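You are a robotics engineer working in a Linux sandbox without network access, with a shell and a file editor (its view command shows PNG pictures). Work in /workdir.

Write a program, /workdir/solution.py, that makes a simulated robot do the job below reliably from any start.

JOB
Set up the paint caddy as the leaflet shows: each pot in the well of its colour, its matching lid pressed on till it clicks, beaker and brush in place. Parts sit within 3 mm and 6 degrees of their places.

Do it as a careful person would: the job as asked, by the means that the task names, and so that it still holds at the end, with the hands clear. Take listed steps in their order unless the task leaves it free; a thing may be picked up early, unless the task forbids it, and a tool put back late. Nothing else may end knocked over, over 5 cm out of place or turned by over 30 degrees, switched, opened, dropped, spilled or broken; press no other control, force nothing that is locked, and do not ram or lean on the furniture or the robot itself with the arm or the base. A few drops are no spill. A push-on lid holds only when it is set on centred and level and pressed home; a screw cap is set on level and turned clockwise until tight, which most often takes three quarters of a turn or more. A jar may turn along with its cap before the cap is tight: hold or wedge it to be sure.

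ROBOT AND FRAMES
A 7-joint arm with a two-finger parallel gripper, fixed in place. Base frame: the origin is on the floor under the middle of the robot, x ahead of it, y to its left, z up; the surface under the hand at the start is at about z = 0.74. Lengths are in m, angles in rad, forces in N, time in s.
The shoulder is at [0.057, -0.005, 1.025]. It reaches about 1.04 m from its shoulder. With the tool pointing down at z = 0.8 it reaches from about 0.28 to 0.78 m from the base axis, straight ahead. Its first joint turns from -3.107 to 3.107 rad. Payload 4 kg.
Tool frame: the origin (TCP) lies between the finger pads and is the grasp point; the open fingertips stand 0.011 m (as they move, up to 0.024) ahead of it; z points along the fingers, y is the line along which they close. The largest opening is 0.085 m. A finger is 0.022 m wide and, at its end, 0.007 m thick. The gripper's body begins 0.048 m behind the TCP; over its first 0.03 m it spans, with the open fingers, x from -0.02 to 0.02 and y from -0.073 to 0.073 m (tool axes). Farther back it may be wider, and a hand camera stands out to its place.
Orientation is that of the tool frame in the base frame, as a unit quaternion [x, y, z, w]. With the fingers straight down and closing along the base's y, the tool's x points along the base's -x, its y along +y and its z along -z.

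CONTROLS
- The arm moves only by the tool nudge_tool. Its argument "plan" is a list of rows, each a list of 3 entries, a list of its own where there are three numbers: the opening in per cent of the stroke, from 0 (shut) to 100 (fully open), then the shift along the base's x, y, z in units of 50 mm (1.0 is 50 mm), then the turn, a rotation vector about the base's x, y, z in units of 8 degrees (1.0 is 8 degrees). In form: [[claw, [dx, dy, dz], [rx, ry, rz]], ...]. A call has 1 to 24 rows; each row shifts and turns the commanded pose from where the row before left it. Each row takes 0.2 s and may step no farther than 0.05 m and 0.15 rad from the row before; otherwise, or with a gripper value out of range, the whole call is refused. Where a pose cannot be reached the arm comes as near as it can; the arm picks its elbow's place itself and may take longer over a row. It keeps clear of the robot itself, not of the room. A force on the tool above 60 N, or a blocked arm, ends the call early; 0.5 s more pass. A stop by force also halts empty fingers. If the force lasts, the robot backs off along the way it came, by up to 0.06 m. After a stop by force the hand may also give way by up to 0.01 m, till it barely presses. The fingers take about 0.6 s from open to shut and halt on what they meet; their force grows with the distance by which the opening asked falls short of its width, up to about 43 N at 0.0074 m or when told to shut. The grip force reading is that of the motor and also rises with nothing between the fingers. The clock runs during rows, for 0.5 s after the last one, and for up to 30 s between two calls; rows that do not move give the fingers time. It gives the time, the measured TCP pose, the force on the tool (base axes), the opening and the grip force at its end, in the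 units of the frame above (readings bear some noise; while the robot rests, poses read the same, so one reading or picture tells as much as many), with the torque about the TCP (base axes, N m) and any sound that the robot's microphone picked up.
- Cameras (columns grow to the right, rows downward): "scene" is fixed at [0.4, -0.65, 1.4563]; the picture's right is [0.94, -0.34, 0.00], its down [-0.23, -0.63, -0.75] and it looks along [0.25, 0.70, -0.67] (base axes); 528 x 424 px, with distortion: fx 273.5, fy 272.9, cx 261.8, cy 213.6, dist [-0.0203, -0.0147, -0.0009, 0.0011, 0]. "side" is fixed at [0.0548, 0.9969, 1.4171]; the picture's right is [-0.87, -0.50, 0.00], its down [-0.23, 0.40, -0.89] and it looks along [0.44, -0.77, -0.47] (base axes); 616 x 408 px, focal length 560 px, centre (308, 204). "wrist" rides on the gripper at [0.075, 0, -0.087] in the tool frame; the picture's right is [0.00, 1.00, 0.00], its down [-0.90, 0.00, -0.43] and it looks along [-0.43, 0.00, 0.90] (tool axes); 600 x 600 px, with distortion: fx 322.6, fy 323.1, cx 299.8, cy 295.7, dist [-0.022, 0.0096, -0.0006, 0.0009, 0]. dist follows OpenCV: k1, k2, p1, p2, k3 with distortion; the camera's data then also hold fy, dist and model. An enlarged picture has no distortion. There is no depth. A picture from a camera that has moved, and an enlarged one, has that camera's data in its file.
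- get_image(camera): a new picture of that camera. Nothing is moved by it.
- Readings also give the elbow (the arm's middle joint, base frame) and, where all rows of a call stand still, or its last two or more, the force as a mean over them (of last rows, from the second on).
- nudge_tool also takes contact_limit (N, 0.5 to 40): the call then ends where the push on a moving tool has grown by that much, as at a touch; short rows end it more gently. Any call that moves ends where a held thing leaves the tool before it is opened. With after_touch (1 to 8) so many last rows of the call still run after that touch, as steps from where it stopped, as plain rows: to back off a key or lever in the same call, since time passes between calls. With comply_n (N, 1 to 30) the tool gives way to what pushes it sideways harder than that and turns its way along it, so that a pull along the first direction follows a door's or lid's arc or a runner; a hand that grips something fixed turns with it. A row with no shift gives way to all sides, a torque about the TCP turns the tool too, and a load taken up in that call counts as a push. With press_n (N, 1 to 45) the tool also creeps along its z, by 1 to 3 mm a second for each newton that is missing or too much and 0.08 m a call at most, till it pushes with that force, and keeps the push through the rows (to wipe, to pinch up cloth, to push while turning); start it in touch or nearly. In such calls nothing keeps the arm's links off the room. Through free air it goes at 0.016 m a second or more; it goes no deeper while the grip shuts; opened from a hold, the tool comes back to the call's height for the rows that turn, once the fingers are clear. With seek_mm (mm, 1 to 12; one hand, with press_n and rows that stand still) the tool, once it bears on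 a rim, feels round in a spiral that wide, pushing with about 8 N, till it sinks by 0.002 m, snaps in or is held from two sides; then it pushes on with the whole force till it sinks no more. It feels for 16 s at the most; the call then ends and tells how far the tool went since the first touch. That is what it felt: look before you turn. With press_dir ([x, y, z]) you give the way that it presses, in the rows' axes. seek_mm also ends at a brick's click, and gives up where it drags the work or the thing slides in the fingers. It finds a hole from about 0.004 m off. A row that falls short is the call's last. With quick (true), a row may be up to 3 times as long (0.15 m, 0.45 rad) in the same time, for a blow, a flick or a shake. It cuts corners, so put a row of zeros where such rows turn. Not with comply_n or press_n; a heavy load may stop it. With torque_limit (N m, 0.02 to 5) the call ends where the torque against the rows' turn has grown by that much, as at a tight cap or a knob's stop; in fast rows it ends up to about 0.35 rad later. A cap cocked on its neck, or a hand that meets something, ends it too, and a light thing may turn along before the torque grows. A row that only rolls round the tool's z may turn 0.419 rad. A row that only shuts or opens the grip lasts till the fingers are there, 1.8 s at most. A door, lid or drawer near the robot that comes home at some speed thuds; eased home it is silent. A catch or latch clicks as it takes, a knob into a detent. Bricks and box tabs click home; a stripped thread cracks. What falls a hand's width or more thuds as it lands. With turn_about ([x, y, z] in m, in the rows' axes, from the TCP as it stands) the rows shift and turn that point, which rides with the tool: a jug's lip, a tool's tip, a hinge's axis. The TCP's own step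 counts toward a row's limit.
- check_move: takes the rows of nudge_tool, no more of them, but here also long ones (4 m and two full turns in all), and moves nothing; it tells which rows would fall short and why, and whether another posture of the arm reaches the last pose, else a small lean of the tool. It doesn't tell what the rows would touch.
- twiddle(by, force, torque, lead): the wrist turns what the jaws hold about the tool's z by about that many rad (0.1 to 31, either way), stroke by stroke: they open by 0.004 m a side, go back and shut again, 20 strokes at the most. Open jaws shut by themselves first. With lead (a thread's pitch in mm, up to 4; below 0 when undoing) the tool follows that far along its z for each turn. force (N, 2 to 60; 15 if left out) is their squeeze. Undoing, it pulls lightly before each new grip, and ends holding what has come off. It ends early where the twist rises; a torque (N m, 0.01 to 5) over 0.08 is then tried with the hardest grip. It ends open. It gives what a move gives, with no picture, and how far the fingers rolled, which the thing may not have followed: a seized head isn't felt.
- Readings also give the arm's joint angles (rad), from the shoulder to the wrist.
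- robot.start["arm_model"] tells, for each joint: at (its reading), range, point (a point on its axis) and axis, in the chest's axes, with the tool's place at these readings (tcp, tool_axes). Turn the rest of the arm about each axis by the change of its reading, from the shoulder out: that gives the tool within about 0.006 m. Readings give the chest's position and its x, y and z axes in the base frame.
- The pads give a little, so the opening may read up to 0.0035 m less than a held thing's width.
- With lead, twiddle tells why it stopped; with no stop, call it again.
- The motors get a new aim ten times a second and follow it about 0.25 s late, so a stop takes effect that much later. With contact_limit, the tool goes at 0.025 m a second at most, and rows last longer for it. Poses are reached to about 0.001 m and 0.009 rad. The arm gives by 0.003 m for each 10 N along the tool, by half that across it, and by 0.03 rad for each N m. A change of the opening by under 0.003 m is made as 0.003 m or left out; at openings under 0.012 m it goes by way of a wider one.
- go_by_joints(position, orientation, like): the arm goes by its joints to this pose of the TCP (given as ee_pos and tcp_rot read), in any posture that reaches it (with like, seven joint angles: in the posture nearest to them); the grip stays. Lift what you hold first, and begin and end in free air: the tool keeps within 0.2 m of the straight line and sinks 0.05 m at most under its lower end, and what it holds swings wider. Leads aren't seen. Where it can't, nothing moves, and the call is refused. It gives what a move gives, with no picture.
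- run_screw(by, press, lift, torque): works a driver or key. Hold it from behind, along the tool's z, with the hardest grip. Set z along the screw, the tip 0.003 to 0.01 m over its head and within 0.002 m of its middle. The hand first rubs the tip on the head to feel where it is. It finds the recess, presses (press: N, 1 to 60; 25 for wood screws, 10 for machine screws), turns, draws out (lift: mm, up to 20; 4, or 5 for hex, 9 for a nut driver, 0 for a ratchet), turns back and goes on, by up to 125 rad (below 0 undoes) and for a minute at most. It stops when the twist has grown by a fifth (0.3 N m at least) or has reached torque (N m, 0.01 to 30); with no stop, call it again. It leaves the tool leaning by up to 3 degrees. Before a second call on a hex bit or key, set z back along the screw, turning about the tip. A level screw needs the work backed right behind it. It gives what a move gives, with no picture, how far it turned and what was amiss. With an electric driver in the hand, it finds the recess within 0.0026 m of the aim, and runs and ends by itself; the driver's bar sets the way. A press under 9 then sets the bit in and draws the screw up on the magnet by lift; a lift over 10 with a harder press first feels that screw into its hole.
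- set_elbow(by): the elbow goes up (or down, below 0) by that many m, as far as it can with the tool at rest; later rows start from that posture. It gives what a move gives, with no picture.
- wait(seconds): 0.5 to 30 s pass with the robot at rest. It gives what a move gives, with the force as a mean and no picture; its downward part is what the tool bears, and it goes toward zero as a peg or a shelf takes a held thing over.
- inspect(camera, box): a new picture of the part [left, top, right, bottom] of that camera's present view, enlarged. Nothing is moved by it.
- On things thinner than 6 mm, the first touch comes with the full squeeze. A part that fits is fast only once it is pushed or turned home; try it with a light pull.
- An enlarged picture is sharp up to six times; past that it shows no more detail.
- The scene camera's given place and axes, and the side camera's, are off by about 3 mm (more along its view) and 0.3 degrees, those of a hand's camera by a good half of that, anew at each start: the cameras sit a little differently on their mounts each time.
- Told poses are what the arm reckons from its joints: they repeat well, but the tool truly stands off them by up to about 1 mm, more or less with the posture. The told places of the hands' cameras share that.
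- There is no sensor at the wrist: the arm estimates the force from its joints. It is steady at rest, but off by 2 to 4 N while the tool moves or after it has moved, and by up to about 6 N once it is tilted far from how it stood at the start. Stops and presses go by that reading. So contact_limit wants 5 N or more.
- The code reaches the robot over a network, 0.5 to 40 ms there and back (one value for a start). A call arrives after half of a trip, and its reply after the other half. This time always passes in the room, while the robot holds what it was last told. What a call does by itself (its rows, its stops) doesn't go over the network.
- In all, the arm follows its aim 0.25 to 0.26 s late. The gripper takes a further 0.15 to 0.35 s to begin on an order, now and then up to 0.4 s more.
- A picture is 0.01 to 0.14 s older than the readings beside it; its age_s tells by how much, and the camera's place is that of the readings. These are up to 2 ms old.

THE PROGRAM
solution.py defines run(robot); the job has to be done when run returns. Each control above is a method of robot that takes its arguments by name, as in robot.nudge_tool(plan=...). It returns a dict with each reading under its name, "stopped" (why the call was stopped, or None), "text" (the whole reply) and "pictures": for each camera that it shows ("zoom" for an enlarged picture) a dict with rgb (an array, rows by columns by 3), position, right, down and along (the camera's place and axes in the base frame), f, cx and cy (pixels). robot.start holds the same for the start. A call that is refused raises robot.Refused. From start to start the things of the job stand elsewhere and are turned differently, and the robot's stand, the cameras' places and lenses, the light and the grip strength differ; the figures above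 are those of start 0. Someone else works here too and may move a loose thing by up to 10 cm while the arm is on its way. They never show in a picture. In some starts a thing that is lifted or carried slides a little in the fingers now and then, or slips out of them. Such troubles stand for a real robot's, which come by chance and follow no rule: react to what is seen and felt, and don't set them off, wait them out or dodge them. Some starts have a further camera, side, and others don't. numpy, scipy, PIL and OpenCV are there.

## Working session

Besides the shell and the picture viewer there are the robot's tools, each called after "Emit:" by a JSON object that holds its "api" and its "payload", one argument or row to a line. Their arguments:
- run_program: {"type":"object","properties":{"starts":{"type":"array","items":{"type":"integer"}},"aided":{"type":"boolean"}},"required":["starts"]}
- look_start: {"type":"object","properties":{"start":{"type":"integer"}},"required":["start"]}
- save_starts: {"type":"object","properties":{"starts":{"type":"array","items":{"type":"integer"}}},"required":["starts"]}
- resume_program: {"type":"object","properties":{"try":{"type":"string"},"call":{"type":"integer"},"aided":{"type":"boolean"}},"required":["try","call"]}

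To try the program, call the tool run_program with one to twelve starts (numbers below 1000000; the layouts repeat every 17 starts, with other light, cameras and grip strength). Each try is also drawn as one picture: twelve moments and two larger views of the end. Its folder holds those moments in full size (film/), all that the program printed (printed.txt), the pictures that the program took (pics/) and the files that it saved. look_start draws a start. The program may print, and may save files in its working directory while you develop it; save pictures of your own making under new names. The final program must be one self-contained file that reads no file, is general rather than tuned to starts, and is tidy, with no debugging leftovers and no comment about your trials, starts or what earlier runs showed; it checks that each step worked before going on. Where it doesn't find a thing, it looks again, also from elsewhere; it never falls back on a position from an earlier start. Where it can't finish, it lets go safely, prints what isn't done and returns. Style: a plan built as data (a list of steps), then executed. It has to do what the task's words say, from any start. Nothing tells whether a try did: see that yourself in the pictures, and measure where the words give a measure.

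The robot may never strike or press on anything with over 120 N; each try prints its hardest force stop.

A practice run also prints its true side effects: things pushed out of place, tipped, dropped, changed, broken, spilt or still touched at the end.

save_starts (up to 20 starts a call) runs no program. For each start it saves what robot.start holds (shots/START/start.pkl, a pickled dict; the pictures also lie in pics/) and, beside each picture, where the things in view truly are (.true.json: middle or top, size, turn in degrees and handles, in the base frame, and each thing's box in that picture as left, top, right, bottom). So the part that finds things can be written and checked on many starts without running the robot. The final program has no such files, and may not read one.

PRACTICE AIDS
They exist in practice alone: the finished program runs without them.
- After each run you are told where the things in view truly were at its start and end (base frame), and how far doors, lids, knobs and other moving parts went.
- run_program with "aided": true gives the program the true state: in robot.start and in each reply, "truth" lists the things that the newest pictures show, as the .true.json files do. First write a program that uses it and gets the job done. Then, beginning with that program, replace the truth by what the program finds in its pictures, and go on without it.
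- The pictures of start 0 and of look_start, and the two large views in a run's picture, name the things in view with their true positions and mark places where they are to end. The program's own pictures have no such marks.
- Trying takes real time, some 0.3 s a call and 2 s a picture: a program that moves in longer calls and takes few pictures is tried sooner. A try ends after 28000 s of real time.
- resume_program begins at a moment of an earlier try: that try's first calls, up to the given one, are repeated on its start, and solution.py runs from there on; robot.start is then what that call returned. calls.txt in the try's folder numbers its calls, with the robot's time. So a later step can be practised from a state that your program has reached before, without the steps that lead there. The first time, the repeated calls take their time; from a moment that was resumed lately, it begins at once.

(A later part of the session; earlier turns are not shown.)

View /workdir/v/a.png

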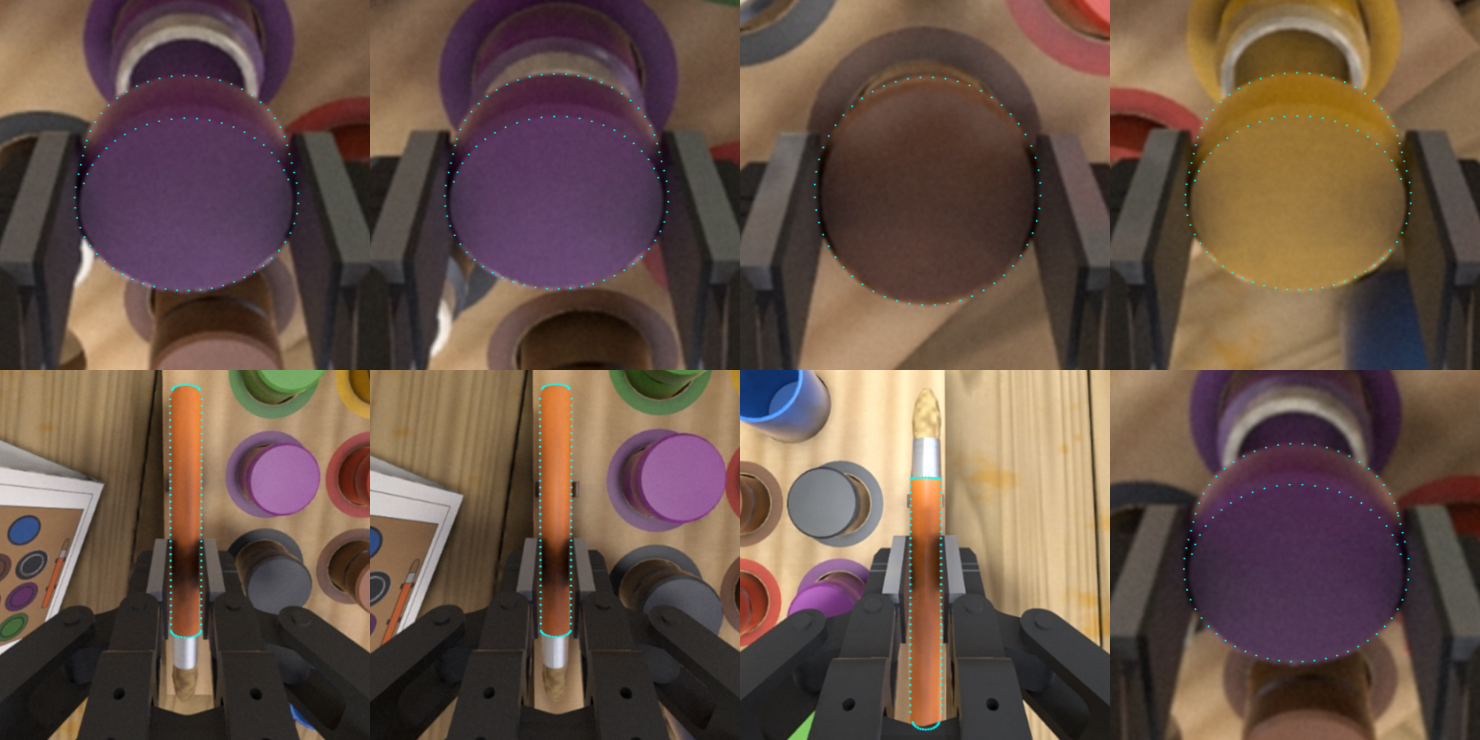

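```bash
cd /workdir && cat build.sh && wc -l parts/*.py && cat parts/a_model.py && cat parts/c_arm.py
```

```text
#!/bin/bash
cd /workdir
if [ "$1" = final ]; then cat parts/[a-y]*.py > solution.py; else cat parts/*.py > solution.py; fi
python3 -c "import ast;ast.parse(open('solution.py').read())" && python3 -c "import solution" && wc -l solution.py
  240 parts/a_model.py
  493 parts/b_vision.py
  155 parts/c_arm.py
  178 parts/d_scene.py
  401 parts/e_job.py
   82 parts/z_dev.py
 1549 total
"""Set up the paint caddy as its leaflet shows.

The hand camera surveys the table. Each part is then picked, measured in the
fingers against the caddy, put in its place and checked. The plan is a list of
steps in the leaflet's order. Lengths are in m, angles in rad, forces in N.
"""
from copy import copy
from dataclasses import dataclass, field, replace
from functools import cached_property, lru_cache

import cv2
import numpy as np
from scipy.optimize import least_squares, linear_sum_assignment
from scipy.spatial.transform import Rotation

# --------------------------------------------------------------------------
# The parts
# --------------------------------------------------------------------------

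X, Y, UP = np.eye(3)
TABLE = 0.740

CADDY_HALF = np.array([0.135, 0.085])
CADDY_TOP = TABLE + 0.032
RING_RADIUS, WELL_RADIUS, WELL_DEPTH = 0.0285, 0.0198, 0.018
RECESS, RECESS_RADIUS, RECESS_DEPTH = (0.095, 0.017), 0.0258, 0.018
WELLS = [(x, y) for y in (0.050, -0.016) for x in (-0.099, -0.035, 0.029)]
CRADLES = [(-0.030, -0.072), (0.030, -0.072)]
CRADLE_TOP, BRUSH_REST = TABLE + 0.048, TABLE + 0.045
LID_SEAT = CADDY_TOP - WELL_DEPTH + 0.0375
SHEET_WIDTH, SHEET_HEIGHT, SHEET_LEAN, STAND_DEPTH = 0.42, 0.265, 0.134, 0.193
PAINTS = ("turmeric", "paprika", "cinnamon", "spinach", "beetroot", "charcoal")


@dataclass(frozen=True)
class Shape:
    """A round part, in coordinates along its axis from its middle.

    grip: how high over its bottom the fingertips stay. entry: how far it sinks
    into its place. circles: (radius, place on the axis, side from which it
    shows, whitening outward as +1, -1 or 0 for any edge). wall: the span of the
    outer cylinder.
    """
    radius: float
    length: float
    grip: float
    entry: float
    circles: tuple
    wall: tuple


SHAPES = {
    "pot": Shape(0.019, 0.046, 0.021, WELL_DEPTH, (
        (0.0141, 0.0230, "all", 1), (0.0141, 0.0185, "far", 1),
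        (0.0164, 0.0140, "near", -1), (0.0162, 0.0220, "far", -1),
        (0.0190, -0.0210, "near", 0)), (-0.020, 0.011)),
    "lid": Shape(0.0197, 0.0135, 0.002, 0.0085, (
        (0.0185, 0.0067, "near", 0), (0.0197, 0.0053, "far", 0),
        (0.0197, -0.0067, "near", 0)), (-0.006, 0.005)),
    "beaker": Shape(0.025, 0.062, 0.034, RECESS_DEPTH, (
        (0.0230, 0.0310, "all", 1), (0.0250, 0.0310, "near", -1),
        (0.0250, 0.0310, "far", 0), (0.0245, -0.0300, "near", 0)), (-0.029, 0.030)),
    "brush": Shape(0.007, 0.150, 0.002, 0.010, (
        (0.0070, 0.0350, "near", 0), (0.0060, -0.0740, "near", 0)), (-0.070, 0.035)),
}


@dataclass
class Thing:
    """A loose part: its middle, and its axis toward mouth, top or bristles."""
    kind: str
    centre: np.ndarray
    axis: np.ndarray = field(default_factory=UP.copy)
    paint: str = ""
    score: float = 0.0
    colour: np.ndarray = None

    @property
    def shape(self):
        return SHAPES[self.kind]

    @property
    def name(self):
        return f"{self.paint} {self.kind}".strip()

    @property
    def half_height(self):
        rise = min(abs(self.axis[2]), 1.0)
        return rise * self.shape.length / 2 + np.sqrt(1 - rise**2) * self.shape.radius

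    @property
    def bottom(self):
        return self.centre[2] - self.half_height

    @property
    def upright(self):
        return self.axis[2] > 0.7

    @property
    def lying(self):
        return abs(self.axis[2]) <= 0.7

    def moved(self, rotation, shift):
        return replace(self, centre=rotation @ self.centre + shift, axis=rotation @ self.axis)

    def hull(self):
        """Points on the two end circles of the enclosing cylinder."""
        ends = np.array([-0.5, 0.5])[:, None, None] * self.shape.length * self.axis
        return (self.centre + ends + self.shape.radius * spokes(self.axis, 12)).reshape(-1, 3)

    def distance(self, points):
        along = (points - self.centre) @ self.axis
        across = norm(points - self.centre - along[..., None] * self.axis)
        return gap(np.abs(along) - self.shape.length / 2, across - self.shape.radius)


class Axes:
    """Conversions for anything that has a position and a rotation."""

    def world(self, points):
        return np.asarray(points, float) @ self.rotation.T + self.position

    def local(self, points):
        return (np.asarray(points, float) - self.position) @ self.rotation

    def carried(self, thing):
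        return thing.moved(self.rotation, self.position)

    def relative(self, thing):
        return thing.moved(self.rotation.T, self.local(np.zeros(3)))


@dataclass(frozen=True)
class Frame(Axes):
    """The place and heading of the caddy or the leaflet; lift is a height error."""
    x: float
    y: float
    yaw: float
    lift: float = 0.0
    score: float = 0.0

    @property
    def position(self):
        return np.array([self.x, self.y, self.lift])

    @cached_property
    def rotation(self):
        return turn(UP * self.yaw)


def norm(vectors):
    return np.linalg.norm(vectors, axis=-1)


def unit(vectors):
    return vectors / np.maximum(norm(vectors), 1e-12)[..., None]


def wrap(angle):
    return (angle + np.pi) % (2 * np.pi) - np.pi


def turn(rotation_vector):
    return Rotation.from_rotvec(rotation_vector).as_matrix()


def level(angle):
    """The horizontal unit vector of a heading."""
    return np.stack([np.cos(angle), np.sin(angle), np.zeros_like(angle)], -1)


def heading(vector):
    return np.arctan2(vector[..., 1], vector[..., 0])


def angle_between(a, b):
    return np.arccos(np.clip(np.sum(a * b, -1), -1, 1))


def spokes(axis, count):
    """Unit vectors all round an axis."""
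    first = unit(np.cross(axis, X if abs(axis[0]) < 0.8 else Y))
    angles = np.linspace(0, 2 * np.pi, count, endpoint=False)[:, None]
    return np.cos(angles) * first + np.sin(angles) * np.cross(axis, first)


def gap(*excess):
    """Signed distance to a solid from the excesses over its bounding faces."""
    excess = np.stack(excess, -1)
    return norm(np.maximum(excess, 0)) + np.minimum(excess.max(-1), 0)


def corners(xs, ys, zs):
    return np.array([[x, y, z] for x in xs for y in ys for z in zs], float)


# --------------------------------------------------------------------------
# The hand's shape, in the tool frame
# --------------------------------------------------------------------------

STROKE = 0.085
CAMERA = np.array([0.075, 0.0, -0.087])
CAMERA_AXES = turn(-0.4445 * Y) @ turn(np.pi / 2 * UP)
PAD_HALF = 0.011
PALM = corners((-0.020, 0.020), (-0.040, 0.040), (-0.056, -0.085))


def fingertip(opening):
    """How far the fingertips stand ahead of the TCP at an opening."""
    swing = -0.103 + opening / 2 / 0.057
    return 0.0243 - 0.057 * (1 - np.sqrt(1 - swing**2))


def finger_blocks(opening):
    """Convex blocks, each given by eight corners, that enclose the fingers."""
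    tip, half = fingertip(opening), opening / 2
    sections = [(PAD_HALF, half, half + 0.007, tip),
                (PAD_HALF, half, half + 0.011, tip - 0.030),
                (0.018, half + 0.001, half + 0.024, tip - 0.041),
                (0.020, 0.006, half / 2 + 0.046, -0.062)]
    blocks = []
    for side in (-1, 1):
        quads = [corners((-w, w), (side * a, side * b), (z,)) for w, a, b, z in sections]
        blocks += [np.vstack(pair) for pair in zip(quads, quads[1:])]
    return blocks


@lru_cache
def hand_points(opening):
    """Points on the fingers, the camera, the hand's body and the wrist."""
    points = []
    for block in finger_blocks(opening):
        for quad in (block[:4], (block[:4] + block[4:]) / 2):
            points += [quad, (quad[:2] + quad[2:]) / 2]
    across = np.linspace(-0.045, 0.045, 6)
    points += [corners((-0.03, 0, 0.03), across, (-0.058,)),
               corners((-0.06, -0.045, 0.045, 0.063, 0.082, 0.10), across, (-0.072,)),
               corners((-0.06, 0.10), across, (-0.125,))]
    points += [0.05 * spokes(UP, 10) + z * UP for z in (-0.16, -0.22, -0.30)]
    return np.vstack(points)


# --------------------------------------------------------------------------
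# The arm
# --------------------------------------------------------------------------

SHOULDER = np.array([0.057, -0.005, 1.025])
UPPER_ARM, FOREARM, WRIST = 0.4208, 0.3143, 0.3095
DOWNWARD = np.diag([1.0, -1.0, -1.0])
MOST_TWIST = 2.7


class Setback(Exception):
    """Something went wrong that another attempt may mend."""


@dataclass(frozen=True)
class Pose(Axes):
    """A tool pose, with the camera's side of the hand facing along yaw.

    The fingers point down, swung toward that side by pitch and sideways by roll.
    """
    position: np.ndarray
    yaw: float
    pitch: float = 0.0
    roll: float = 0.0

    @staticmethod
    def of(reading):
        rotation = Rotation.from_quat(reading["tcp_rot"]) * Rotation.from_matrix(DOWNWARD)
        yaw, roll, dip = rotation.as_euler("ZXY")
        return Pose(np.array(reading["ee_pos"], float), yaw, -dip, roll)

    @staticmethod
    def of_polar(radius, bearing, height, twist, pitch, roll=0.0):
        position = SHOULDER + radius * level(bearing) + (height - SHOULDER[2]) * UP
        return Pose(position, bearing + twist, pitch, roll)

    @cached_property
    def rotation(self):
        return Rotation.from_euler("ZXY", [self.yaw, self.roll, -self.pitch]).as_matrix() @ DOWNWARD

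    @property
    def bearing(self):
        return heading(self.position - SHOULDER)

    @property
    def twist(self):
        return wrap(self.yaw - self.bearing)

    @property
    def polar(self):
        radius = norm((self.position - SHOULDER)[:2])
        return np.array([radius, self.bearing, self.position[2], self.twist, self.pitch, self.roll])

    @property
    def reach(self):
        """What the arm has to spare here, as a length; below 0 out of reach."""
        wrist = self.world(-WRIST * UP) - SHOULDER
        span = norm(wrist)
        corner = np.arccos(np.clip((FOREARM**2 + span**2 - UPPER_ARM**2) / (2 * FOREARM * span), -1, 1))
        rise = np.arcsin(wrist[2] / span) - corner
        forearm = np.cos(rise) * level(heading(wrist)) + np.sin(rise) * UP
        bend = angle_between(forearm, self.rotation[:, 2])
        twist = abs(wrap(self.yaw - heading(wrist)))
        return min(0.725 - span, span - 0.255, 0.2 * (1.98 - bend), 0.1 * (MOST_TWIST - twist))

    def shifted(self, shift):
        return replace(self, position=self.position + shift)

    def raised(self, height):
        return self.shifted(height * UP)

    def back(self, distance):
        return self.shifted(-distance * self.rotation[:, 2])

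    def at_height(self, height):
        return self.raised(height - self.position[2])

    def step_to(self, other):
        return other.position - self.position, Rotation.from_matrix(other.rotation @ self.rotation.T).as_rotvec()


def swing(start, stop, shares, inset=0.0):
    """Poses on the way round the shoulder, drawn in by inset at the middle."""
    first, last = start.polar, stop.polar
    return [Pose.of_polar(*(first + share * (last - first) - inset * np.sin(np.pi * share) * np.eye(6)[0]))
            for share in shares]


class Arm:
    """Moves the tool from its measured pose, and looks through the hand camera."""

    def __init__(self, robot):
        self.robot = robot
        self.claw = 100.0
        self.mount_error = np.zeros(6)
        self.clicked = False
        self.note(robot.start)

    def note(self, reading):
        self.pose = Pose.of(reading)
        self.width = reading["gripper_width"]
        self.push = reading["contact_force"][2]
        self.clicked |= any(word in str(reading.get("heard")) for word in ("snap", "click"))

    def send(self, steps, **limits):
        """Run (shift, turn) steps. Returns why the arm stopped early, or None."""
        rows = [[self.claw, (shift / 0.05).tolist(), (np.degrees(spin) / 8).tolist()] for shift, spin in steps]
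        for first in range(0, len(rows), 24):
            reading = self.robot.nudge_tool(plan=rows[first:first + 24], **limits)
            self.note(reading)
            if reading["stopped"]:
                return reading["stopped"]
        return None

    def move(self, *stops, inset=0.0):
        """Go smoothly through free air, easing in and out of each stop."""
        poses = [self.pose]
        for stop in stops:
            trial = swing(poses[-1], stop, np.linspace(0, 1, 9), inset)
            rows = 8 * max(max(norm(shift) / 0.03, norm(spin) / 0.093)
                           for shift, spin in map(Pose.step_to, trial, trial[1:]))
            shares = np.linspace(0, 1, int(rows) + 2)[1:]
            poses += swing(poses[-1], stop, shares**2 * (3 - 2 * shares), inset)
        why = self.send(map(Pose.step_to, poses, poses[1:]))
        if why:
            raise Setback(f"the arm was {why}")

    def feel(self, stop, limit=8.0, pace=0.004):
        """Go slowly in a straight line. Returns True if a touch ended the move."""
        shift, spin = self.pose.step_to(stop)
        count = int(max(norm(shift) / pace, norm(spin) / 0.03)) + 1
        return self.send([(shift / count, spin / count)] * count, contact_limit=limit) is not None

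    def grip(self, opening):
        self.claw = float(np.clip(100 * opening / STROKE, 0, 100))
        self.wait()

    def wait(self, rows=1):
        self.send([(np.zeros(3), np.zeros(3))] * rows)

    def unwind(self, pose):
        """Go to a pose by the joints, into the plain posture with the elbow up."""
        self.note(self.robot.go_by_joints(
            position=pose.position.tolist(), orientation=Rotation.from_matrix(pose.rotation).as_quat().tolist(),
            like=[float(pose.bearing), 0.3, 0.0, 1.6, 0.0, 1.0, 0.0]))

    def look(self):
        """A picture from the hand camera, with nothing masked."""
        picture = self.robot.get_image(camera="wrist")["pictures"]["wrist"]
        return View(picture, self.pose).corrected(self.mount_error)

    def past_hand(self, view):
        return view.without([self.pose.world(block) for block in finger_blocks(self.width) + [PALM]], 0.0015)
```

```bash
cd /workdir && cat parts/b_vision.py
```

```text
# --------------------------------------------------------------------------
# Pictures and edge fitting
# --------------------------------------------------------------------------

class View:
    """One picture from the hand camera, with a mask of what is hidden in it."""

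    def __init__(self, picture, tool):
        self.picture = picture
        self.eye, self.axes = tool.world(CAMERA), tool.rotation @ CAMERA_AXES
        self.image = cv2.GaussianBlur(picture["rgb"].astype(np.float32), (0, 0), 0.8)
        self.clear = np.ones(self.image.shape[:2], np.float32)

    def corrected(self, error):
        """A copy whose camera is shifted and turned in its own axes."""
        view = copy(self)
        view.eye, view.axes = self.eye + self.axes @ error[:3], self.axes @ turn(error[3:])
        return view

    def project(self, points):
        picture = self.picture
        local = (np.asarray(points, float) - self.eye) @ self.axes
        depth = np.maximum(local[..., 2], 1e-3)
        x, y = np.clip(local[..., 0] / depth, -2, 2), np.clip(local[..., 1] / depth, -2, 2)
        k1, k2, p1, p2, k3 = picture.get("dist", np.zeros(5))
        r2 = x * x + y * y
        gain = 1 + r2 * (k1 + r2 * (k2 + r2 * k3))
        x, y = (x * gain + 2 * p1 * x * y + p2 * (r2 + 2 * x * x),
                y * gain + 2 * p2 * x * y + p1 * (r2 + 2 * y * y))
        return np.stack([picture["cx"] + picture["f"] * x,
                         picture["cy"] + picture.get("fy", picture["f"]) * y], -1)

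    def pixels_per_metre(self, point):
        return self.picture["f"] / max((point - self.eye) @ self.axes[:, 2], 0.02)

    def sample(self, pixels, layer=None):
        """Colours at an array of pixels, rows by columns by two."""
        layer = self.image if layer is None else layer
        return cv2.remap(layer, pixels.astype(np.float32), None, cv2.INTER_LINEAR)

    def shows(self, pixels):
        return self.sample(pixels, self.clear) > 0.99

    def colours(self, points):
        """The colours of those points that aren't hidden."""
        pixels = self.project(points).reshape(1, -1, 2)
        return self.sample(pixels)[self.shows(pixels)]

    def without(self, blocks, margin=0.001):
        """A copy in which the given convex solids count as hidden."""
        view = copy(self)
        view.clear = self.clear.copy()
        for block in blocks:
            if np.min((block - self.eye) @ self.axes[:, 2]) > 0.005:
                hull = cv2.convexHull(np.round(self.project(block)).astype(np.int32))
                edge = int(2 * margin * self.pixels_per_metre(block.mean(0))) + 1
                cv2.fillConvexPoly(view.clear, hull, 0)
                cv2.polylines(view.clear, [hull], True, 0, edge)
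        return view


@dataclass
class Outline:
    """Points on the edges of a model, with the edges' tangents and whitening."""
    points: np.ndarray
    tangents: np.ndarray
    outward: np.ndarray
    whitening: np.ndarray

    @staticmethod
    def of(pieces):
        columns = [[np.broadcast_to(item, piece[0].shape) for item in piece] for piece in pieces]
        points, tangents, outward, whitening = (np.vstack(c) for c in zip(*columns))
        return Outline(points, tangents, outward, whitening[:, 0])


def thing_outline(thing, eye):
    shape, axis = thing.shape, thing.axis
    radial = spokes(axis, 56 if shape.radius > 0.01 else 32)
    pieces = []
    for radius, place, side, whitening in shape.circles:
        points = thing.centre + place * axis + radius * radial
        near = np.sum(radial * (eye - points), -1) > 0
        end_shows = (eye - points[0]) @ axis * place > 0
        keep = {"near": near, "far": ~near & end_shows, "all": near | end_shows}[side]
        pieces.append((points[keep], np.cross(axis, radial[keep]), radial[keep], whitening))
    toward = eye - thing.centre - (eye - thing.centre) @ axis * axis
    if norm(toward) > 1.3 * shape.radius:
        share = shape.radius / norm(toward)
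        places = np.arange(*shape.wall, 0.003)[:, None]
        for side in (-1, 1):
            out = share * unit(toward) + side * np.sqrt(1 - share**2) * np.cross(axis, unit(toward))
            pieces.append((thing.centre + places * axis + shape.radius * out, axis, out, 0))
    return Outline.of(pieces)


def caddy_outline(caddy):
    radial = spokes(UP, 48)
    circles = [(well, RING_RADIUS) for well in WELLS] + [(RECESS, RECESS_RADIUS)]
    pieces = [(caddy.world([*place, CADDY_TOP]) + radius * radial, np.cross(UP, radial), radial, 0)
              for place, radius in circles]
    for out, along in ((X, Y), (-X, Y), (Y, X), (-Y, X)):
        half_out, half_along = np.abs(out[:2]) @ CADDY_HALF, along[:2] @ CADDY_HALF
        places = np.arange(0.004 - half_along, half_along, 0.008)[:, None]
        pieces.append((caddy.world(out * half_out + places * along + UP * CADDY_TOP),
                       caddy.rotation @ along, caddy.rotation @ out, 0))
    return Outline.of(pieces)


def find_edges(view, outline, reach):
    """Search across each outline point, reach pixels both ways, for an edge.

    Returns the points that show, their pixels' normals, the edge pixels and a
    weight from 0 to 1 for how clear each edge is.
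    """
    pixels = view.project(outline.points)
    tangents = unit(view.project(outline.points + 1e-4 * outline.tangents) - pixels)
    normals = tangents[:, ::-1] * [1, -1]
    outward = np.sum(normals * (view.project(outline.points + 1e-4 * outline.outward) - pixels), -1)
    normals *= np.where(outward < 0, -1, 1)[:, None]
    steps = np.arange(-reach - 1, reach + 1.01, 0.5)
    track = pixels[:, None] + steps[:, None] * normals[:, None]
    shown = view.shows(track)
    left, middle, right = (view.sample(track + shift * tangents[:, None]) for shift in (-1.5, 0, 1.5))
    profile = (left + middle + right) / 3
    slope, slant = profile[:, 2:] - profile[:, :-2], (right - left)[:, 1:-1] / 3
    strength = norm(slope) / (0.5 + profile.mean((1, 2))[:, None] / 250)
    wrong_way = outline.whitening[:, None] * slope[..., 2] < 0
    strength[wrong_way | ~shown[:, 2:] | ~shown[:, :-2]] = 0
    before, here, after = strength[:, :-2], strength[:, 1:-1], strength[:, 2:]
    peaks = np.where((here >= before) & (here >= after) & (before * after > 0), here, 0)
    best = np.argmax(np.sqrt(peaks) * np.exp(-0.5 * (steps[2:-2] / reach)**2), 1)
    rows = np.arange(len(best))
    a, b, c = before[rows, best], here[rows, best], after[rows, best]
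    offsets = steps[2:-2][best] + np.clip(0.25 * (c - a) / np.maximum(2 * b - a - c, 1e-6), -0.5, 0.5)
    askew = norm(slant[rows, best + 1]) / (norm(slope[rows, best + 1]) + 1e-6)
    weights = peaks[rows, best]**2 / (peaks[rows, best]**2 + 16) / (1 + (askew / 0.4)**4)
    keep = shown[:, len(steps) // 2]
    return (outline.points[keep], normals[keep],
            (pixels + offsets[:, None] * normals)[keep], weights[keep])


def fit_motion(views, outline_in, pivot, freedoms, reaches):
    """Move a model rigidly until its outline lies on the pictures' edges.

    outline_in(view, rotation, shift) gives the moved model's outline. Each
    freedom is (shift, turn about pivot), scaled to its likely size. Returns the
    motion, the share of shown points that lie on an edge, and their number.
    """
    freedoms = np.array([np.concatenate(f) for f in freedoms], float)
    amounts = np.zeros(len(freedoms))

    def motion():
        shift, spin = np.split(amounts @ freedoms, 2)
        rotation = turn(spin)
        return rotation, pivot + shift - rotation @ pivot

    for reach in reaches:
        rotation, shift = motion()
        slopes, misses, weights = [], [], []
        for view in views:
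            pixel_reach = max(1.5, round(2 * reach * view.pixels_per_metre(pivot)) / 2)
            points, normals, found, weight = find_edges(view, outline_in(view, rotation, shift), pixel_reach)
            pixels = view.project(points)
            arms = points - (rotation @ pivot + shift)
            moves = [1e-3 * (f[:3] + np.cross(f[3:], arms)) for f in freedoms]
            slopes.append(np.stack([1e3 * np.sum((view.project(points + m) - pixels) * normals, -1)
                                    for m in moves], -1))
            misses.append(np.sum((found - pixels) * normals, -1))
            weights.append(weight)
        slopes, misses, weights = np.vstack(slopes), np.concatenate(misses), np.concatenate(weights)
        if len(misses) < 12:
            return rotation, shift, 0.0, 0
        step = np.zeros(len(freedoms))
        for spread in (pixel_reach, pixel_reach / 2, pixel_reach / 4, 0, 0):
            trust = weights / (1 + ((misses - slopes @ step) / max(spread, 0.7))**2)**2
            weighted = slopes.T * trust
            step = np.linalg.solve(weighted @ slopes + np.eye(len(step)), weighted @ misses - amounts)
        amounts += step
    on_edge = weights * (np.abs(misses - slopes @ step) < 1.0)
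    return (*motion(), on_edge.mean(), len(on_edge))


def sliding(*directions, size=0.01):
    return [(size * d, np.zeros(3)) for d in directions]


def turning(*axes, size=0.1):
    return [(np.zeros(3), size * a) for a in axes]


def fit_thing(views, thing, freedoms, reaches=(0.003, 0.002, 0.001, 0.0007)):
    def outline_in(view, rotation, shift):
        return thing_outline(thing.moved(rotation, shift), view.eye)

    rotation, shift, score, _ = fit_motion(views, outline_in, thing.centre, freedoms, reaches)
    return replace(thing.moved(rotation, shift), score=score)


def fit_caddy(views, caddy, free_height=True, reaches=(0.004, 0.002, 0.001, 0.0007)):
    def moved(rotation, shift):
        x, y, z = rotation @ caddy.position + shift
        return Frame(x, y, caddy.yaw + heading(rotation[:, 0]), z)

    freedoms = sliding(X, Y) + turning(UP) + sliding(UP, size=0.001 if free_height else 1e-6)
    rotation, shift, score, count = fit_motion(
        views, lambda _, *motion: caddy_outline(moved(*motion)),
        caddy.world(UP * CADDY_TOP), freedoms, reaches)
    return replace(moved(rotation, shift), score=score * min(1, count / 80))


def fit_mount(views, caddies):
    """The hand camera's mounting error, from views of the caddy all round.

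    Also returns how far the views still disagree, in units of the arm's own error.
    """
    mount_size, arm_size = np.repeat([0.003, 0.003], 3), np.repeat([0.0004, 0.001], 3)
    edges = [find_edges(view, caddy_outline(caddy), 2) for view, caddy in zip(views, caddies)]

    def misses(unknowns):
        place, mount, arm = unknowns[:3], unknowns[3:9], unknowns[9:].reshape(-1, 6)
        parts = [unknowns[3:]]
        for view, caddy, (points, normals, found, weights), own in zip(views, caddies, edges, arm):
            view = view.corrected(mount * mount_size + own * arm_size)
            pixels = view.project(Frame(*place).world(caddy.local(points)))
            miss = np.sum((pixels - found) * normals, -1)
            parts.append(weights * np.arcsinh(2 * miss) / 2)
        return np.concatenate(parts)

    first = np.r_[caddies[0].x, caddies[0].y, caddies[0].yaw, np.zeros(6 + 6 * len(views))]
    unknowns = least_squares(misses, first, x_scale="jac").x
    return unknowns[3:9] * mount_size, np.abs(unknowns[9:]).max()


# --------------------------------------------------------------------------
# Finding things in plan views
# --------------------------------------------------------------------------

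class Plan:
    """A grid over part of the table, onto which pictures are laid flat."""

    CELL = 0.0015

    def __init__(self, low, high, cell=CELL):
        self.low, self.cell = np.array(low[:2], float), cell
        axes = [np.arange(a, b, cell) for a, b in zip(low[:2], high[:2])]
        self.grid = np.stack(np.meshgrid(*axes), -1)

    @staticmethod
    def around(point, half):
        return Plan(point[:2] - half, point[:2] + half)

    def fuse(self, views, height, respond):
        """Average respond(image, shown) -> (answers, weight) over the views."""
        points = np.dstack([self.grid, np.full(self.grid.shape[:2], height)])
        total, weights = None, np.zeros(self.grid.shape[:2], np.float32)
        for view in views:
            rows, columns = np.nonzero(view.shows(view.project(points[::8, ::8])))
            if len(rows) == 0:
                continue
            part = np.s_[8 * rows.min():8 * rows.max() + 8, 8 * columns.min():8 * columns.max() + 8]
            pixels = view.project(points[part])
            shown = cv2.erode(view.shows(pixels).astype(np.float32), np.ones((5, 5)))
            answers, weight = respond(view.sample(pixels), shown)
            if total is None:
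                total = np.zeros((len(answers), *weights.shape), np.float32)
            total[(slice(None), *part)] += answers
            weights[part] += weight
        return None if total is None else total / np.maximum(weights, 0.8)

    def peaks(self, answer, least, spacing, count):
        size = int(spacing / self.cell) * 2 + 1
        rows, columns = np.nonzero((answer >= cv2.dilate(answer, np.ones((size, size)))) & (answer > least))
        order = np.argsort(-answer[rows, columns])[:count]
        return [(rows[k], columns[k]) for k in order]

    def bars(self, answer, yaws, length, inside, outside):
        """The best contrast between two sets of strips at each cell, and its yaw.

        Strips are (offset to the left of the yaw, half width).
        """
        size = int(0.55 * length / self.cell) + 2
        y, x = np.mgrid[-size:size + 1, -size:size + 1] * self.cell
        best, best_yaw = np.full(answer.shape, -1.0, np.float32), np.zeros(answer.shape)
        for yaw in yaws:
            along, left = x * np.cos(yaw) + y * np.sin(yaw), y * np.cos(yaw) - x * np.sin(yaw)
            plus, minus = (sum((np.abs(along) < length / 2) & (np.abs(left - offset) < half)
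                               for offset, half in strips) for strips in (inside, outside))
            contrast = cv2.filter2D(answer, -1, (plus / plus.sum() - minus / minus.sum()).astype(np.float32))
            best_yaw[contrast > best] = yaw
            best = np.maximum(best, contrast)
        return best, best_yaw

    def lookup(self, answer, points):
        cells = (points[..., :2] - self.low) / self.cell
        flat = cv2.remap(answer, cells.reshape(len(cells), -1, 2).astype(np.float32), None, cv2.INTER_LINEAR)
        return flat.reshape(points.shape[:-1])


def edge_field(image, shown):
    """Edge direction as a doubled angle, with a strength that saturates at 1."""
    dx = cv2.Sobel(image, cv2.CV_32F, 1, 0, scale=0.125)
    dy = cv2.Sobel(image, cv2.CV_32F, 0, 1, scale=0.125)
    xx, yy, xy = (dx * dx).sum(-1), (dy * dy).sum(-1), (dx * dy).sum(-1)
    gain = shown / (xx + yy + (3 + image.mean(-1) / 30)**2)
    return (xx - yy) * gain, 2 * xy * gain


def ring_kernel(radius):
    """A thin ring of unit sum, and the angle of each of its cells."""
    size = int(radius / Plan.CELL) + 2
    y, x = np.mgrid[-size:size + 1, -size:size + 1]
    ring = np.maximum(0, 1 - np.abs(np.hypot(x, y) - radius / Plan.CELL))
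    return (ring / ring.sum()).astype(np.float32), np.arctan2(y, x).astype(np.float32)


def round_edges(*radii):
    """A response to circular edges of the given radii."""
    def respond(image, shown):
        cosine, sine = edge_field(image, shown)
        answers = []
        for radius in radii:
            ring, angle = ring_kernel(radius)
            answers.append(cv2.filter2D(cosine, -1, ring * np.cos(2 * angle))
                           + cv2.filter2D(sine, -1, ring * np.sin(2 * angle)))
        return np.array(answers), cv2.filter2D(shown, -1, ring)
    return respond


def white_rims(image, shown):
    """A response to the white neck of an open pot."""
    blue = image[..., 2]
    ridge = blue - cv2.morphologyEx(blue, cv2.MORPH_OPEN, cv2.getStructuringElement(cv2.MORPH_ELLIPSE, (9, 9)))
    ridge = shown * ridge**2 / (ridge**2 + 30**2)
    ring = ring_kernel(0.0152)[0]
    answer = cv2.filter2D(ridge, -1, ring) - cv2.filter2D(ridge, -1, ring_kernel(0.006)[0]) / 2
    return answer[None], cv2.filter2D(shown, -1, ring)


def find_caddy(views, plan):
    """The likeliest place of the caddy's pattern of rings and holes, or None."""
    answers = plan.fuse(views, CADDY_TOP, round_edges(WELL_RADIUS, RECESS_RADIUS, RING_RADIUS))
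    if answers is None:
        return None
    wells = cv2.dilate((answers[0] + answers[2]) / 2, np.ones((3, 3)))
    recess = cv2.dilate(answers[1], np.ones((3, 3)))
    yaws = np.radians(np.arange(0, 360, 1.5))
    pattern = np.array([[*place, 0] for place in WELLS + [RECESS]])
    pattern = np.einsum("yij,pj->ypi", turn(yaws[:, None] * UP), pattern)[..., :2]
    guesses = []
    for cell in plan.peaks(wells, 0.15, 0.02, 10):
        for anchor in range(len(WELLS)):
            origins = plan.grid[cell] - pattern[:, anchor]
            places = origins[:, None] + pattern
            merit = plan.lookup(wells, places[:, :-1]).sum(1) + plan.lookup(recess, places[:, -1:])[:, 0]
            k = merit.argmax()
            guesses.append(Frame(*origins[k], wrap(yaws[k]), score=merit[k]))
    distinct = []
    for guess in sorted(guesses, key=lambda g: -g.score):
        if all(np.hypot(guess.x - g.x, guess.y - g.y) > 0.01 or abs(wrap(guess.yaw - g.yaw)) > 0.1
               for g in distinct):
            distinct.append(guess)
    fits = [fit_caddy(views, guess, False, (0.005, 0.003, 0.002, 0.001)) for guess in distinct[:4]]
    return max(fits, key=lambda f: f.score, default=None)


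def find_sheet(views):
    """The middle of the leaflet's lower edge, heading away from its face, or None."""
    def white(image, shown):
        least = image.min(-1)
        return (shown * (least > 0.78 * image.max(-1)) * (least > 110))[None], shown

    plan = Plan((-0.3, -1.1), (1.15, 1.1), 0.005)
    answer = plan.fuse(views, TABLE + 0.004, white)
    edges, yaws = plan.bars(answer[0], np.radians(np.arange(0, 360, 2.5)), SHEET_WIDTH,
                            [(0.010, 0.010)], [(-0.015, 0.015)])
    facing = np.sum(level(yaws + np.pi / 2)[..., :2] * unit(plan.grid), -1) > 0.5
    for cell in plan.peaks(edges * facing, 0.25, 0.1, 1):
        return Frame(*plan.grid[cell], yaws[cell] + np.pi / 2, score=edges[cell])
    return None


# --------------------------------------------------------------------------
# Colours, and telling the parts apart
# --------------------------------------------------------------------------

FAIR = 0.38
TINTS = {  # hue in degrees, strength, spread of strength, spread across the hue
    "turmeric": (43, 0.80, 0.13, 0.13), "paprika": (3, 0.70, 0.14, 0.03),
    "cinnamon": (16, 0.42, 0.10, 0.025), "spinach": (105, 0.46, 0.11, 0.06),
    "beetroot": (-62, 0.43, 0.11, 0.08), "charcoal": (-100, 0.04, 0.08, 0.10),
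    "beaker": (-130, 0.36, 0.13, 0.04), "brush": (17, 0.80, 0.10, 0.06),
}


def tint(colours):
    """Hue and strength as a complex number, which white glare leaves unchanged."""
    red, green, blue = np.moveaxis((colours / 255)**2.2, -1, 0)
    chroma = red - (green + blue) / 2 + 0.866j * (green - blue)
    return chroma / np.sqrt(np.abs(chroma) + 1e-9)


def mismatch(tints, name):
    """How many spreads a tint lies from a named colour."""
    hue, strength, along, across = TINTS[name]
    offset = tints * np.exp(-1j * np.radians(hue)) - strength
    return np.hypot(offset.real / along, offset.imag / across)


def read_tint(views, points):
    seen = [tint(np.median(colours, 0)) for colours in (view.colours(points) for view in views)
            if len(colours) > len(points) / 3]
    return complex(np.median(np.real(seen)), np.median(np.imag(seen))) if seen else None


def painted_points(thing):
    """Points at which a part shows its colour from above."""
    if thing.kind == "brush":
        return thing.centre + np.linspace(-0.06, 0.025, 24)[:, None] * thing.axis + 0.004 * UP
    radius, place = {"pot": (0.007, 0.018), "lid": (0.012, 0.006), "beaker": (0.016, 0.031)}[thing.kind]
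    return thing.centre + place * thing.axis + np.vstack([r * spokes(thing.axis, 12) for r in (radius, radius / 2)])


def views_of(views, thing):
    return [view for view in views if view.shows(view.project(thing.hull())[None]).mean() > 0.6]


def resting_freedoms(thing):
    return sliding(X, Y) + (turning(UP, size=0.2) if thing.lying else [])


def examine(views, guess, reaches=(0.004, 0.002, 0.001)):
    """Fit a resting part to the views that show it, and read its colour."""
    views = views_of(views, guess)
    if not views:
        return replace(guess, score=0.0)
    thing = fit_thing(views, guess, resting_freedoms(guess), reaches)
    colour = read_tint(views, painted_points(thing))
    return replace(thing, colour=colour, score=0.0 if colour is None else thing.score)


def brush_guesses(views, plan, floor):
    """Places and headings at which an orange bar lies."""
    def orange(image, shown):
        return (shown * np.exp(-mismatch(tint(image), "brush")**2 / 10))[None], shown

    height = floor + SHAPES["brush"].radius
    answer = plan.fuse(views, height, orange)
    if answer is None:
        return []
    bars, yaws = plan.bars(answer[0], np.radians(np.arange(0, 180, 7.5)), 0.11,
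                           [(0, 0.006)], [(-0.014, 0.004), (0.014, 0.004)])
    guesses = []
    for cell in plan.peaks(bars, 0.08, 0.04, 3):
        axis = level(yaws[cell])
        middle = np.array([*plan.grid[cell], height])
        ends = [read_tint(views, middle + side * np.linspace(0.059, 0.068, 6)[:, None] * axis + 0.004 * UP)
                for side in (1, -1)]
        if None not in ends:
            axis = axis if abs(ends[0]) < abs(ends[1]) else -axis
            guesses.append(Thing("brush", middle + 0.020 * axis, axis))
    return guesses


def find_things(views, plan, kind, floor=TABLE):
    """The fair matches for a kind of part that rests on a level floor."""
    shape = SHAPES[kind]
    if kind == "brush":
        guesses = brush_guesses(views, plan, floor)
    else:
        respond = white_rims if kind == "pot" else round_edges(shape.radius - 0.001)
        answer = plan.fuse(views, floor + shape.length - 0.001, respond)
        cells = [] if answer is None else plan.peaks(answer[0], 0.2, 0.015, 24)
        guesses = [Thing(kind, np.array([*plan.grid[cell], floor + shape.length / 2])) for cell in cells]
    return [thing for thing in (examine(views, guess) for guess in guesses) if thing.score > 0.3]


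def merit(thing, paint):
    """How well a sighting suits a part of this paint: above FAIR for a real one."""
    if thing.colour is None:
        return 0.0
    return thing.score - 0.03 * mismatch(thing.colour, paint or thing.kind)**2


def read_rings(views, caddy):
    """The paint of each well's ring, in the order of WELLS."""
    tints = [read_tint(views, caddy.world([*well, CADDY_TOP]) + 0.0245 * spokes(UP, 24)) for well in WELLS]
    if None in tints:
        return None
    _, order = linear_sum_assignment([[mismatch(t, paint) for paint in PAINTS] for t in tints])
    return [PAINTS[k] for k in order]
```

```bash
cd /workdir && cat parts/d_scene.py
```

```text
# --------------------------------------------------------------------------
# What is known of the table, and poses that fit in with it
# --------------------------------------------------------------------------

HOVER = 0.085
SPARE = 0.014
WHOLE_TABLE = (-0.2, -0.95), (1.0, 0.95)


class Scene:
    """The caddy, the leaflet, and the parts: loose ones in base axes, placed ones in the caddy's."""

    def __init__(self):
        self.caddy = None
        self.sheet = None
        self.loose = {}
        self.placed = {}

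    def things(self, but=""):
        placed = {name: self.caddy.carried(thing) for name, thing in self.placed.items()}
        return [thing for name, thing in {**self.loose, **placed}.items() if name != but]

    def caddy_distance(self, points):
        local = self.caddy.local(points)
        boxes = [((0, 0), CADDY_HALF, CADDY_TOP)] + [(place, (0.004, 0.011), CRADLE_TOP) for place in CRADLES]
        return np.min([gap(*(np.abs(local[:, :2] - place) - half).T, local[:, 2] - top)
                       for place, half, top in boxes], 0)

    def sheet_distance(self, points):
        if self.sheet is None:
            return np.ones(len(points))
        back, side, height = (self.sheet.local(points) - TABLE * UP).T
        face = (height * SHEET_LEAN - back * SHEET_HEIGHT) / np.hypot(SHEET_LEAN, SHEET_HEIGHT)
        return gap(face, back - STAND_DEPTH, np.abs(side) - SHEET_WIDTH / 2, height - SHEET_HEIGHT) - 0.012

    def clearances(self, points, but=""):
        """The least distance of the points from each obstacle."""
        middle = points.mean(0)
        near = [thing for thing in self.things(but) if norm((thing.centre - middle)[:2]) < 0.25]
        solids = [self.caddy_distance, self.sheet_distance] + [thing.distance for thing in near]
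        return np.array([distance(points).min() for distance in solids] + [points[:, 2].min() - TABLE])

    def carry_height(self):
        """A height at which anything passes over all that stands on the table."""
        tops = [thing.centre[2] + thing.half_height for thing in self.things()]
        return max([TABLE + SHAPES["beaker"].length] + tops) + 0.016

    def caddy_blocks(self):
        body = corners(*np.outer(CADDY_HALF, (-1, 1)), (TABLE, CADDY_TOP))
        return [self.caddy.world(body)] + [self.caddy.carried(thing).hull() for thing in self.placed.values()]

    def update(self, views, plan, parts):
        """Note where the views show any of these parts on the table. Returns the names seen."""
        seen = set()
        hidden = self.caddy_blocks()
        for kind in ("beaker", "pot", "brush", "lid"):
            views, hidden = [view.without(hidden) for view in views], []
            wanted = [part for part in parts if part.kind == kind]
            found = [thing for thing in (find_things(views, plan, kind) if wanted else [])
                     if self.sheet_distance(thing.centre[None])[0] > -0.005]
            if not found:
                continue
            merits = np.array([[merit(thing, part.paint) for thing in found] for part in wanted])
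            for row, column in zip(*linear_sum_assignment(np.maximum(merits, FAIR), maximize=True)):
                thing = replace(found[column], paint=wanted[row].paint)
                if merits[row, column] > FAIR and self.believable(thing, views):
                    self.loose[thing.name] = thing
                    seen.add(thing.name)
                    hidden.append(thing.hull())
        return seen

    def believable(self, thing, views):
        """A part counts as moved only if the sighting is clear or its old place is in view."""
        old = self.loose.get(thing.name)
        return old is None or merit(thing, thing.paint) > 0.6 or bool(views_of(views, old))


def grip_pose(thing, yaw, pitch, roll=0.0):
    """The pose that has a part between the pads, with the fingertips just clear of what is under it."""
    shape, lean = thing.shape, abs(np.sin(pitch))
    grip = max(shape.radius - 0.010, 0.002) if thing.lying else shape.grip
    on_edge = np.array([-0.008 * np.sin(pitch), 0, fingertip(2 * shape.radius)])
    edge_height = (thing.bottom + grip + (PAD_HALF - abs(on_edge[0])) * lean
                   + (shape.radius + 0.011) * abs(np.sin(roll)))
    in_hand = on_edge + Pose(thing.centre, yaw, pitch).rotation.T @ UP * (thing.centre[2] - edge_height)
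    pose = Pose(thing.centre, yaw, pitch, roll)
    return pose.shifted(-pose.rotation @ in_hand)


def seat_pose(held, goal, yaw):
    """The pose that puts a held part, given in tool axes, at its goal.

    The yaw counts only for a part that is to stand; a lying one sets its own.
    """
    forward, _, down = held.axis
    if goal.lying:
        pitch = np.arctan(down / forward)
        yaw = heading(goal.axis) - heading(Pose(goal.centre, 0.0, pitch).rotation @ held.axis)
    else:
        side = np.sign(goal.axis[2])
        pitch = np.arctan2(side * forward, -side * down)
    pose = Pose(goal.centre, yaw, pitch)
    return pose.shifted(-pose.rotation @ held.centre)


def strain(scene, pose, thing):
    """How awkward it is to take or leave a part in this pose; infinite if it can't be done."""
    way = [pose, pose.back(0.03), pose.back(HOVER), pose.raised(0.03), pose.raised(HOVER + 0.015)]
    reach = min(station.reach for station in way)
    if reach < 0:
        return np.inf
    hand = hand_points(round(2 * thing.shape.radius + SPARE, 3))
    room = scene.clearances(np.vstack([station.world(hand) for station in way]), thing.name)
    if room.min() < 0.0005:
        return np.inf
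    return (12 * np.sum(np.maximum(0, 1 - room / 0.016)**2) + 4 * max(0, 1 - reach / 0.05)**2
            + 0.3 * pose.twist**2 + 3 * pose.pitch**2 + 4 * abs(pose.pitch) + 20 * abs(pose.roll))


def least_strain(scene, poses, thing):
    return min(((strain(scene, pose, thing), pose) for pose in poses), key=lambda pair: pair[0])


def free_yaws(point):
    return heading(point - SHOULDER) + np.radians(np.arange(-135, 136, 15))


def best_seat(scene, held, goal):
    yaws = [0.0] if goal.lying else free_yaws(goal.centre)
    return least_strain(scene, [seat_pose(held, goal, yaw) for yaw in yaws], goal)


def grip_choices(scene, thing):
    """Yield (strain, pose) of the best grip for each way the part can sit in the hand."""
    pitches = np.radians([0, 7, 14, -7, 21, -14, 28, 35, -25])
    for pitch in pitches:
        if not thing.lying:
            yield least_strain(scene, [grip_pose(thing, yaw, pitch) for yaw in free_yaws(thing.centre)], thing)
            continue
        for end in (heading(thing.axis), heading(-thing.axis)):
            options = []
            for skew in (0.0, -0.2, 0.2, -0.4, 0.4):
                rolls = (0.0,) if skew else (0.0, -0.08, 0.08, -0.16, 0.16)
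                cost, pose = least_strain(scene, [grip_pose(thing, end + skew, pitch, r) for r in rolls], thing)
                options.append((cost + 15 * abs(skew), pose))
            yield min(options, key=lambda pair: pair[0])


def gripped(pose, thing):
    """A part in tool axes, once the closing pads have centred and squared it."""
    held = pose.relative(thing)
    return replace(held, centre=held.centre * [1, 0, 1], axis=unit(held.axis * [1, 0, 1]))


def best_grip(scene, thing, goal):
    """The easiest grip; one from which the goal is in reach, if there is any."""
    best, choice = np.inf, None
    for cost, pose in grip_choices(scene, thing):
        if cost < best:
            cost += min(best_seat(scene, gripped(pose, thing), goal)[0], 1000)
        if cost < best:
            best, choice = cost, pose
    if choice is None:
        raise Setback(f"there is no way to grip the {thing.name}")
    return choice


def viewpoint(scene, target, distance, twist=0.0, pitch=0.15):
    """A pose in reach from which the camera has the target in sight, above the fingers."""
    pose = Pose(target, heading(target - SHOULDER) + twist, pitch)
    pose = pose.shifted(-pose.rotation @ (CAMERA + distance * np.array([-0.2, 0, 0.98])))
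    easy = Pose.of_polar(0.48, *pose.polar[1:])
    for option in swing(pose, easy, np.linspace(0, 1, 21)):
        if option.reach > 0.01 and scene.sheet_distance(option.world(hand_points(STROKE))).min() > 0.02:
            return option
    return easy
```

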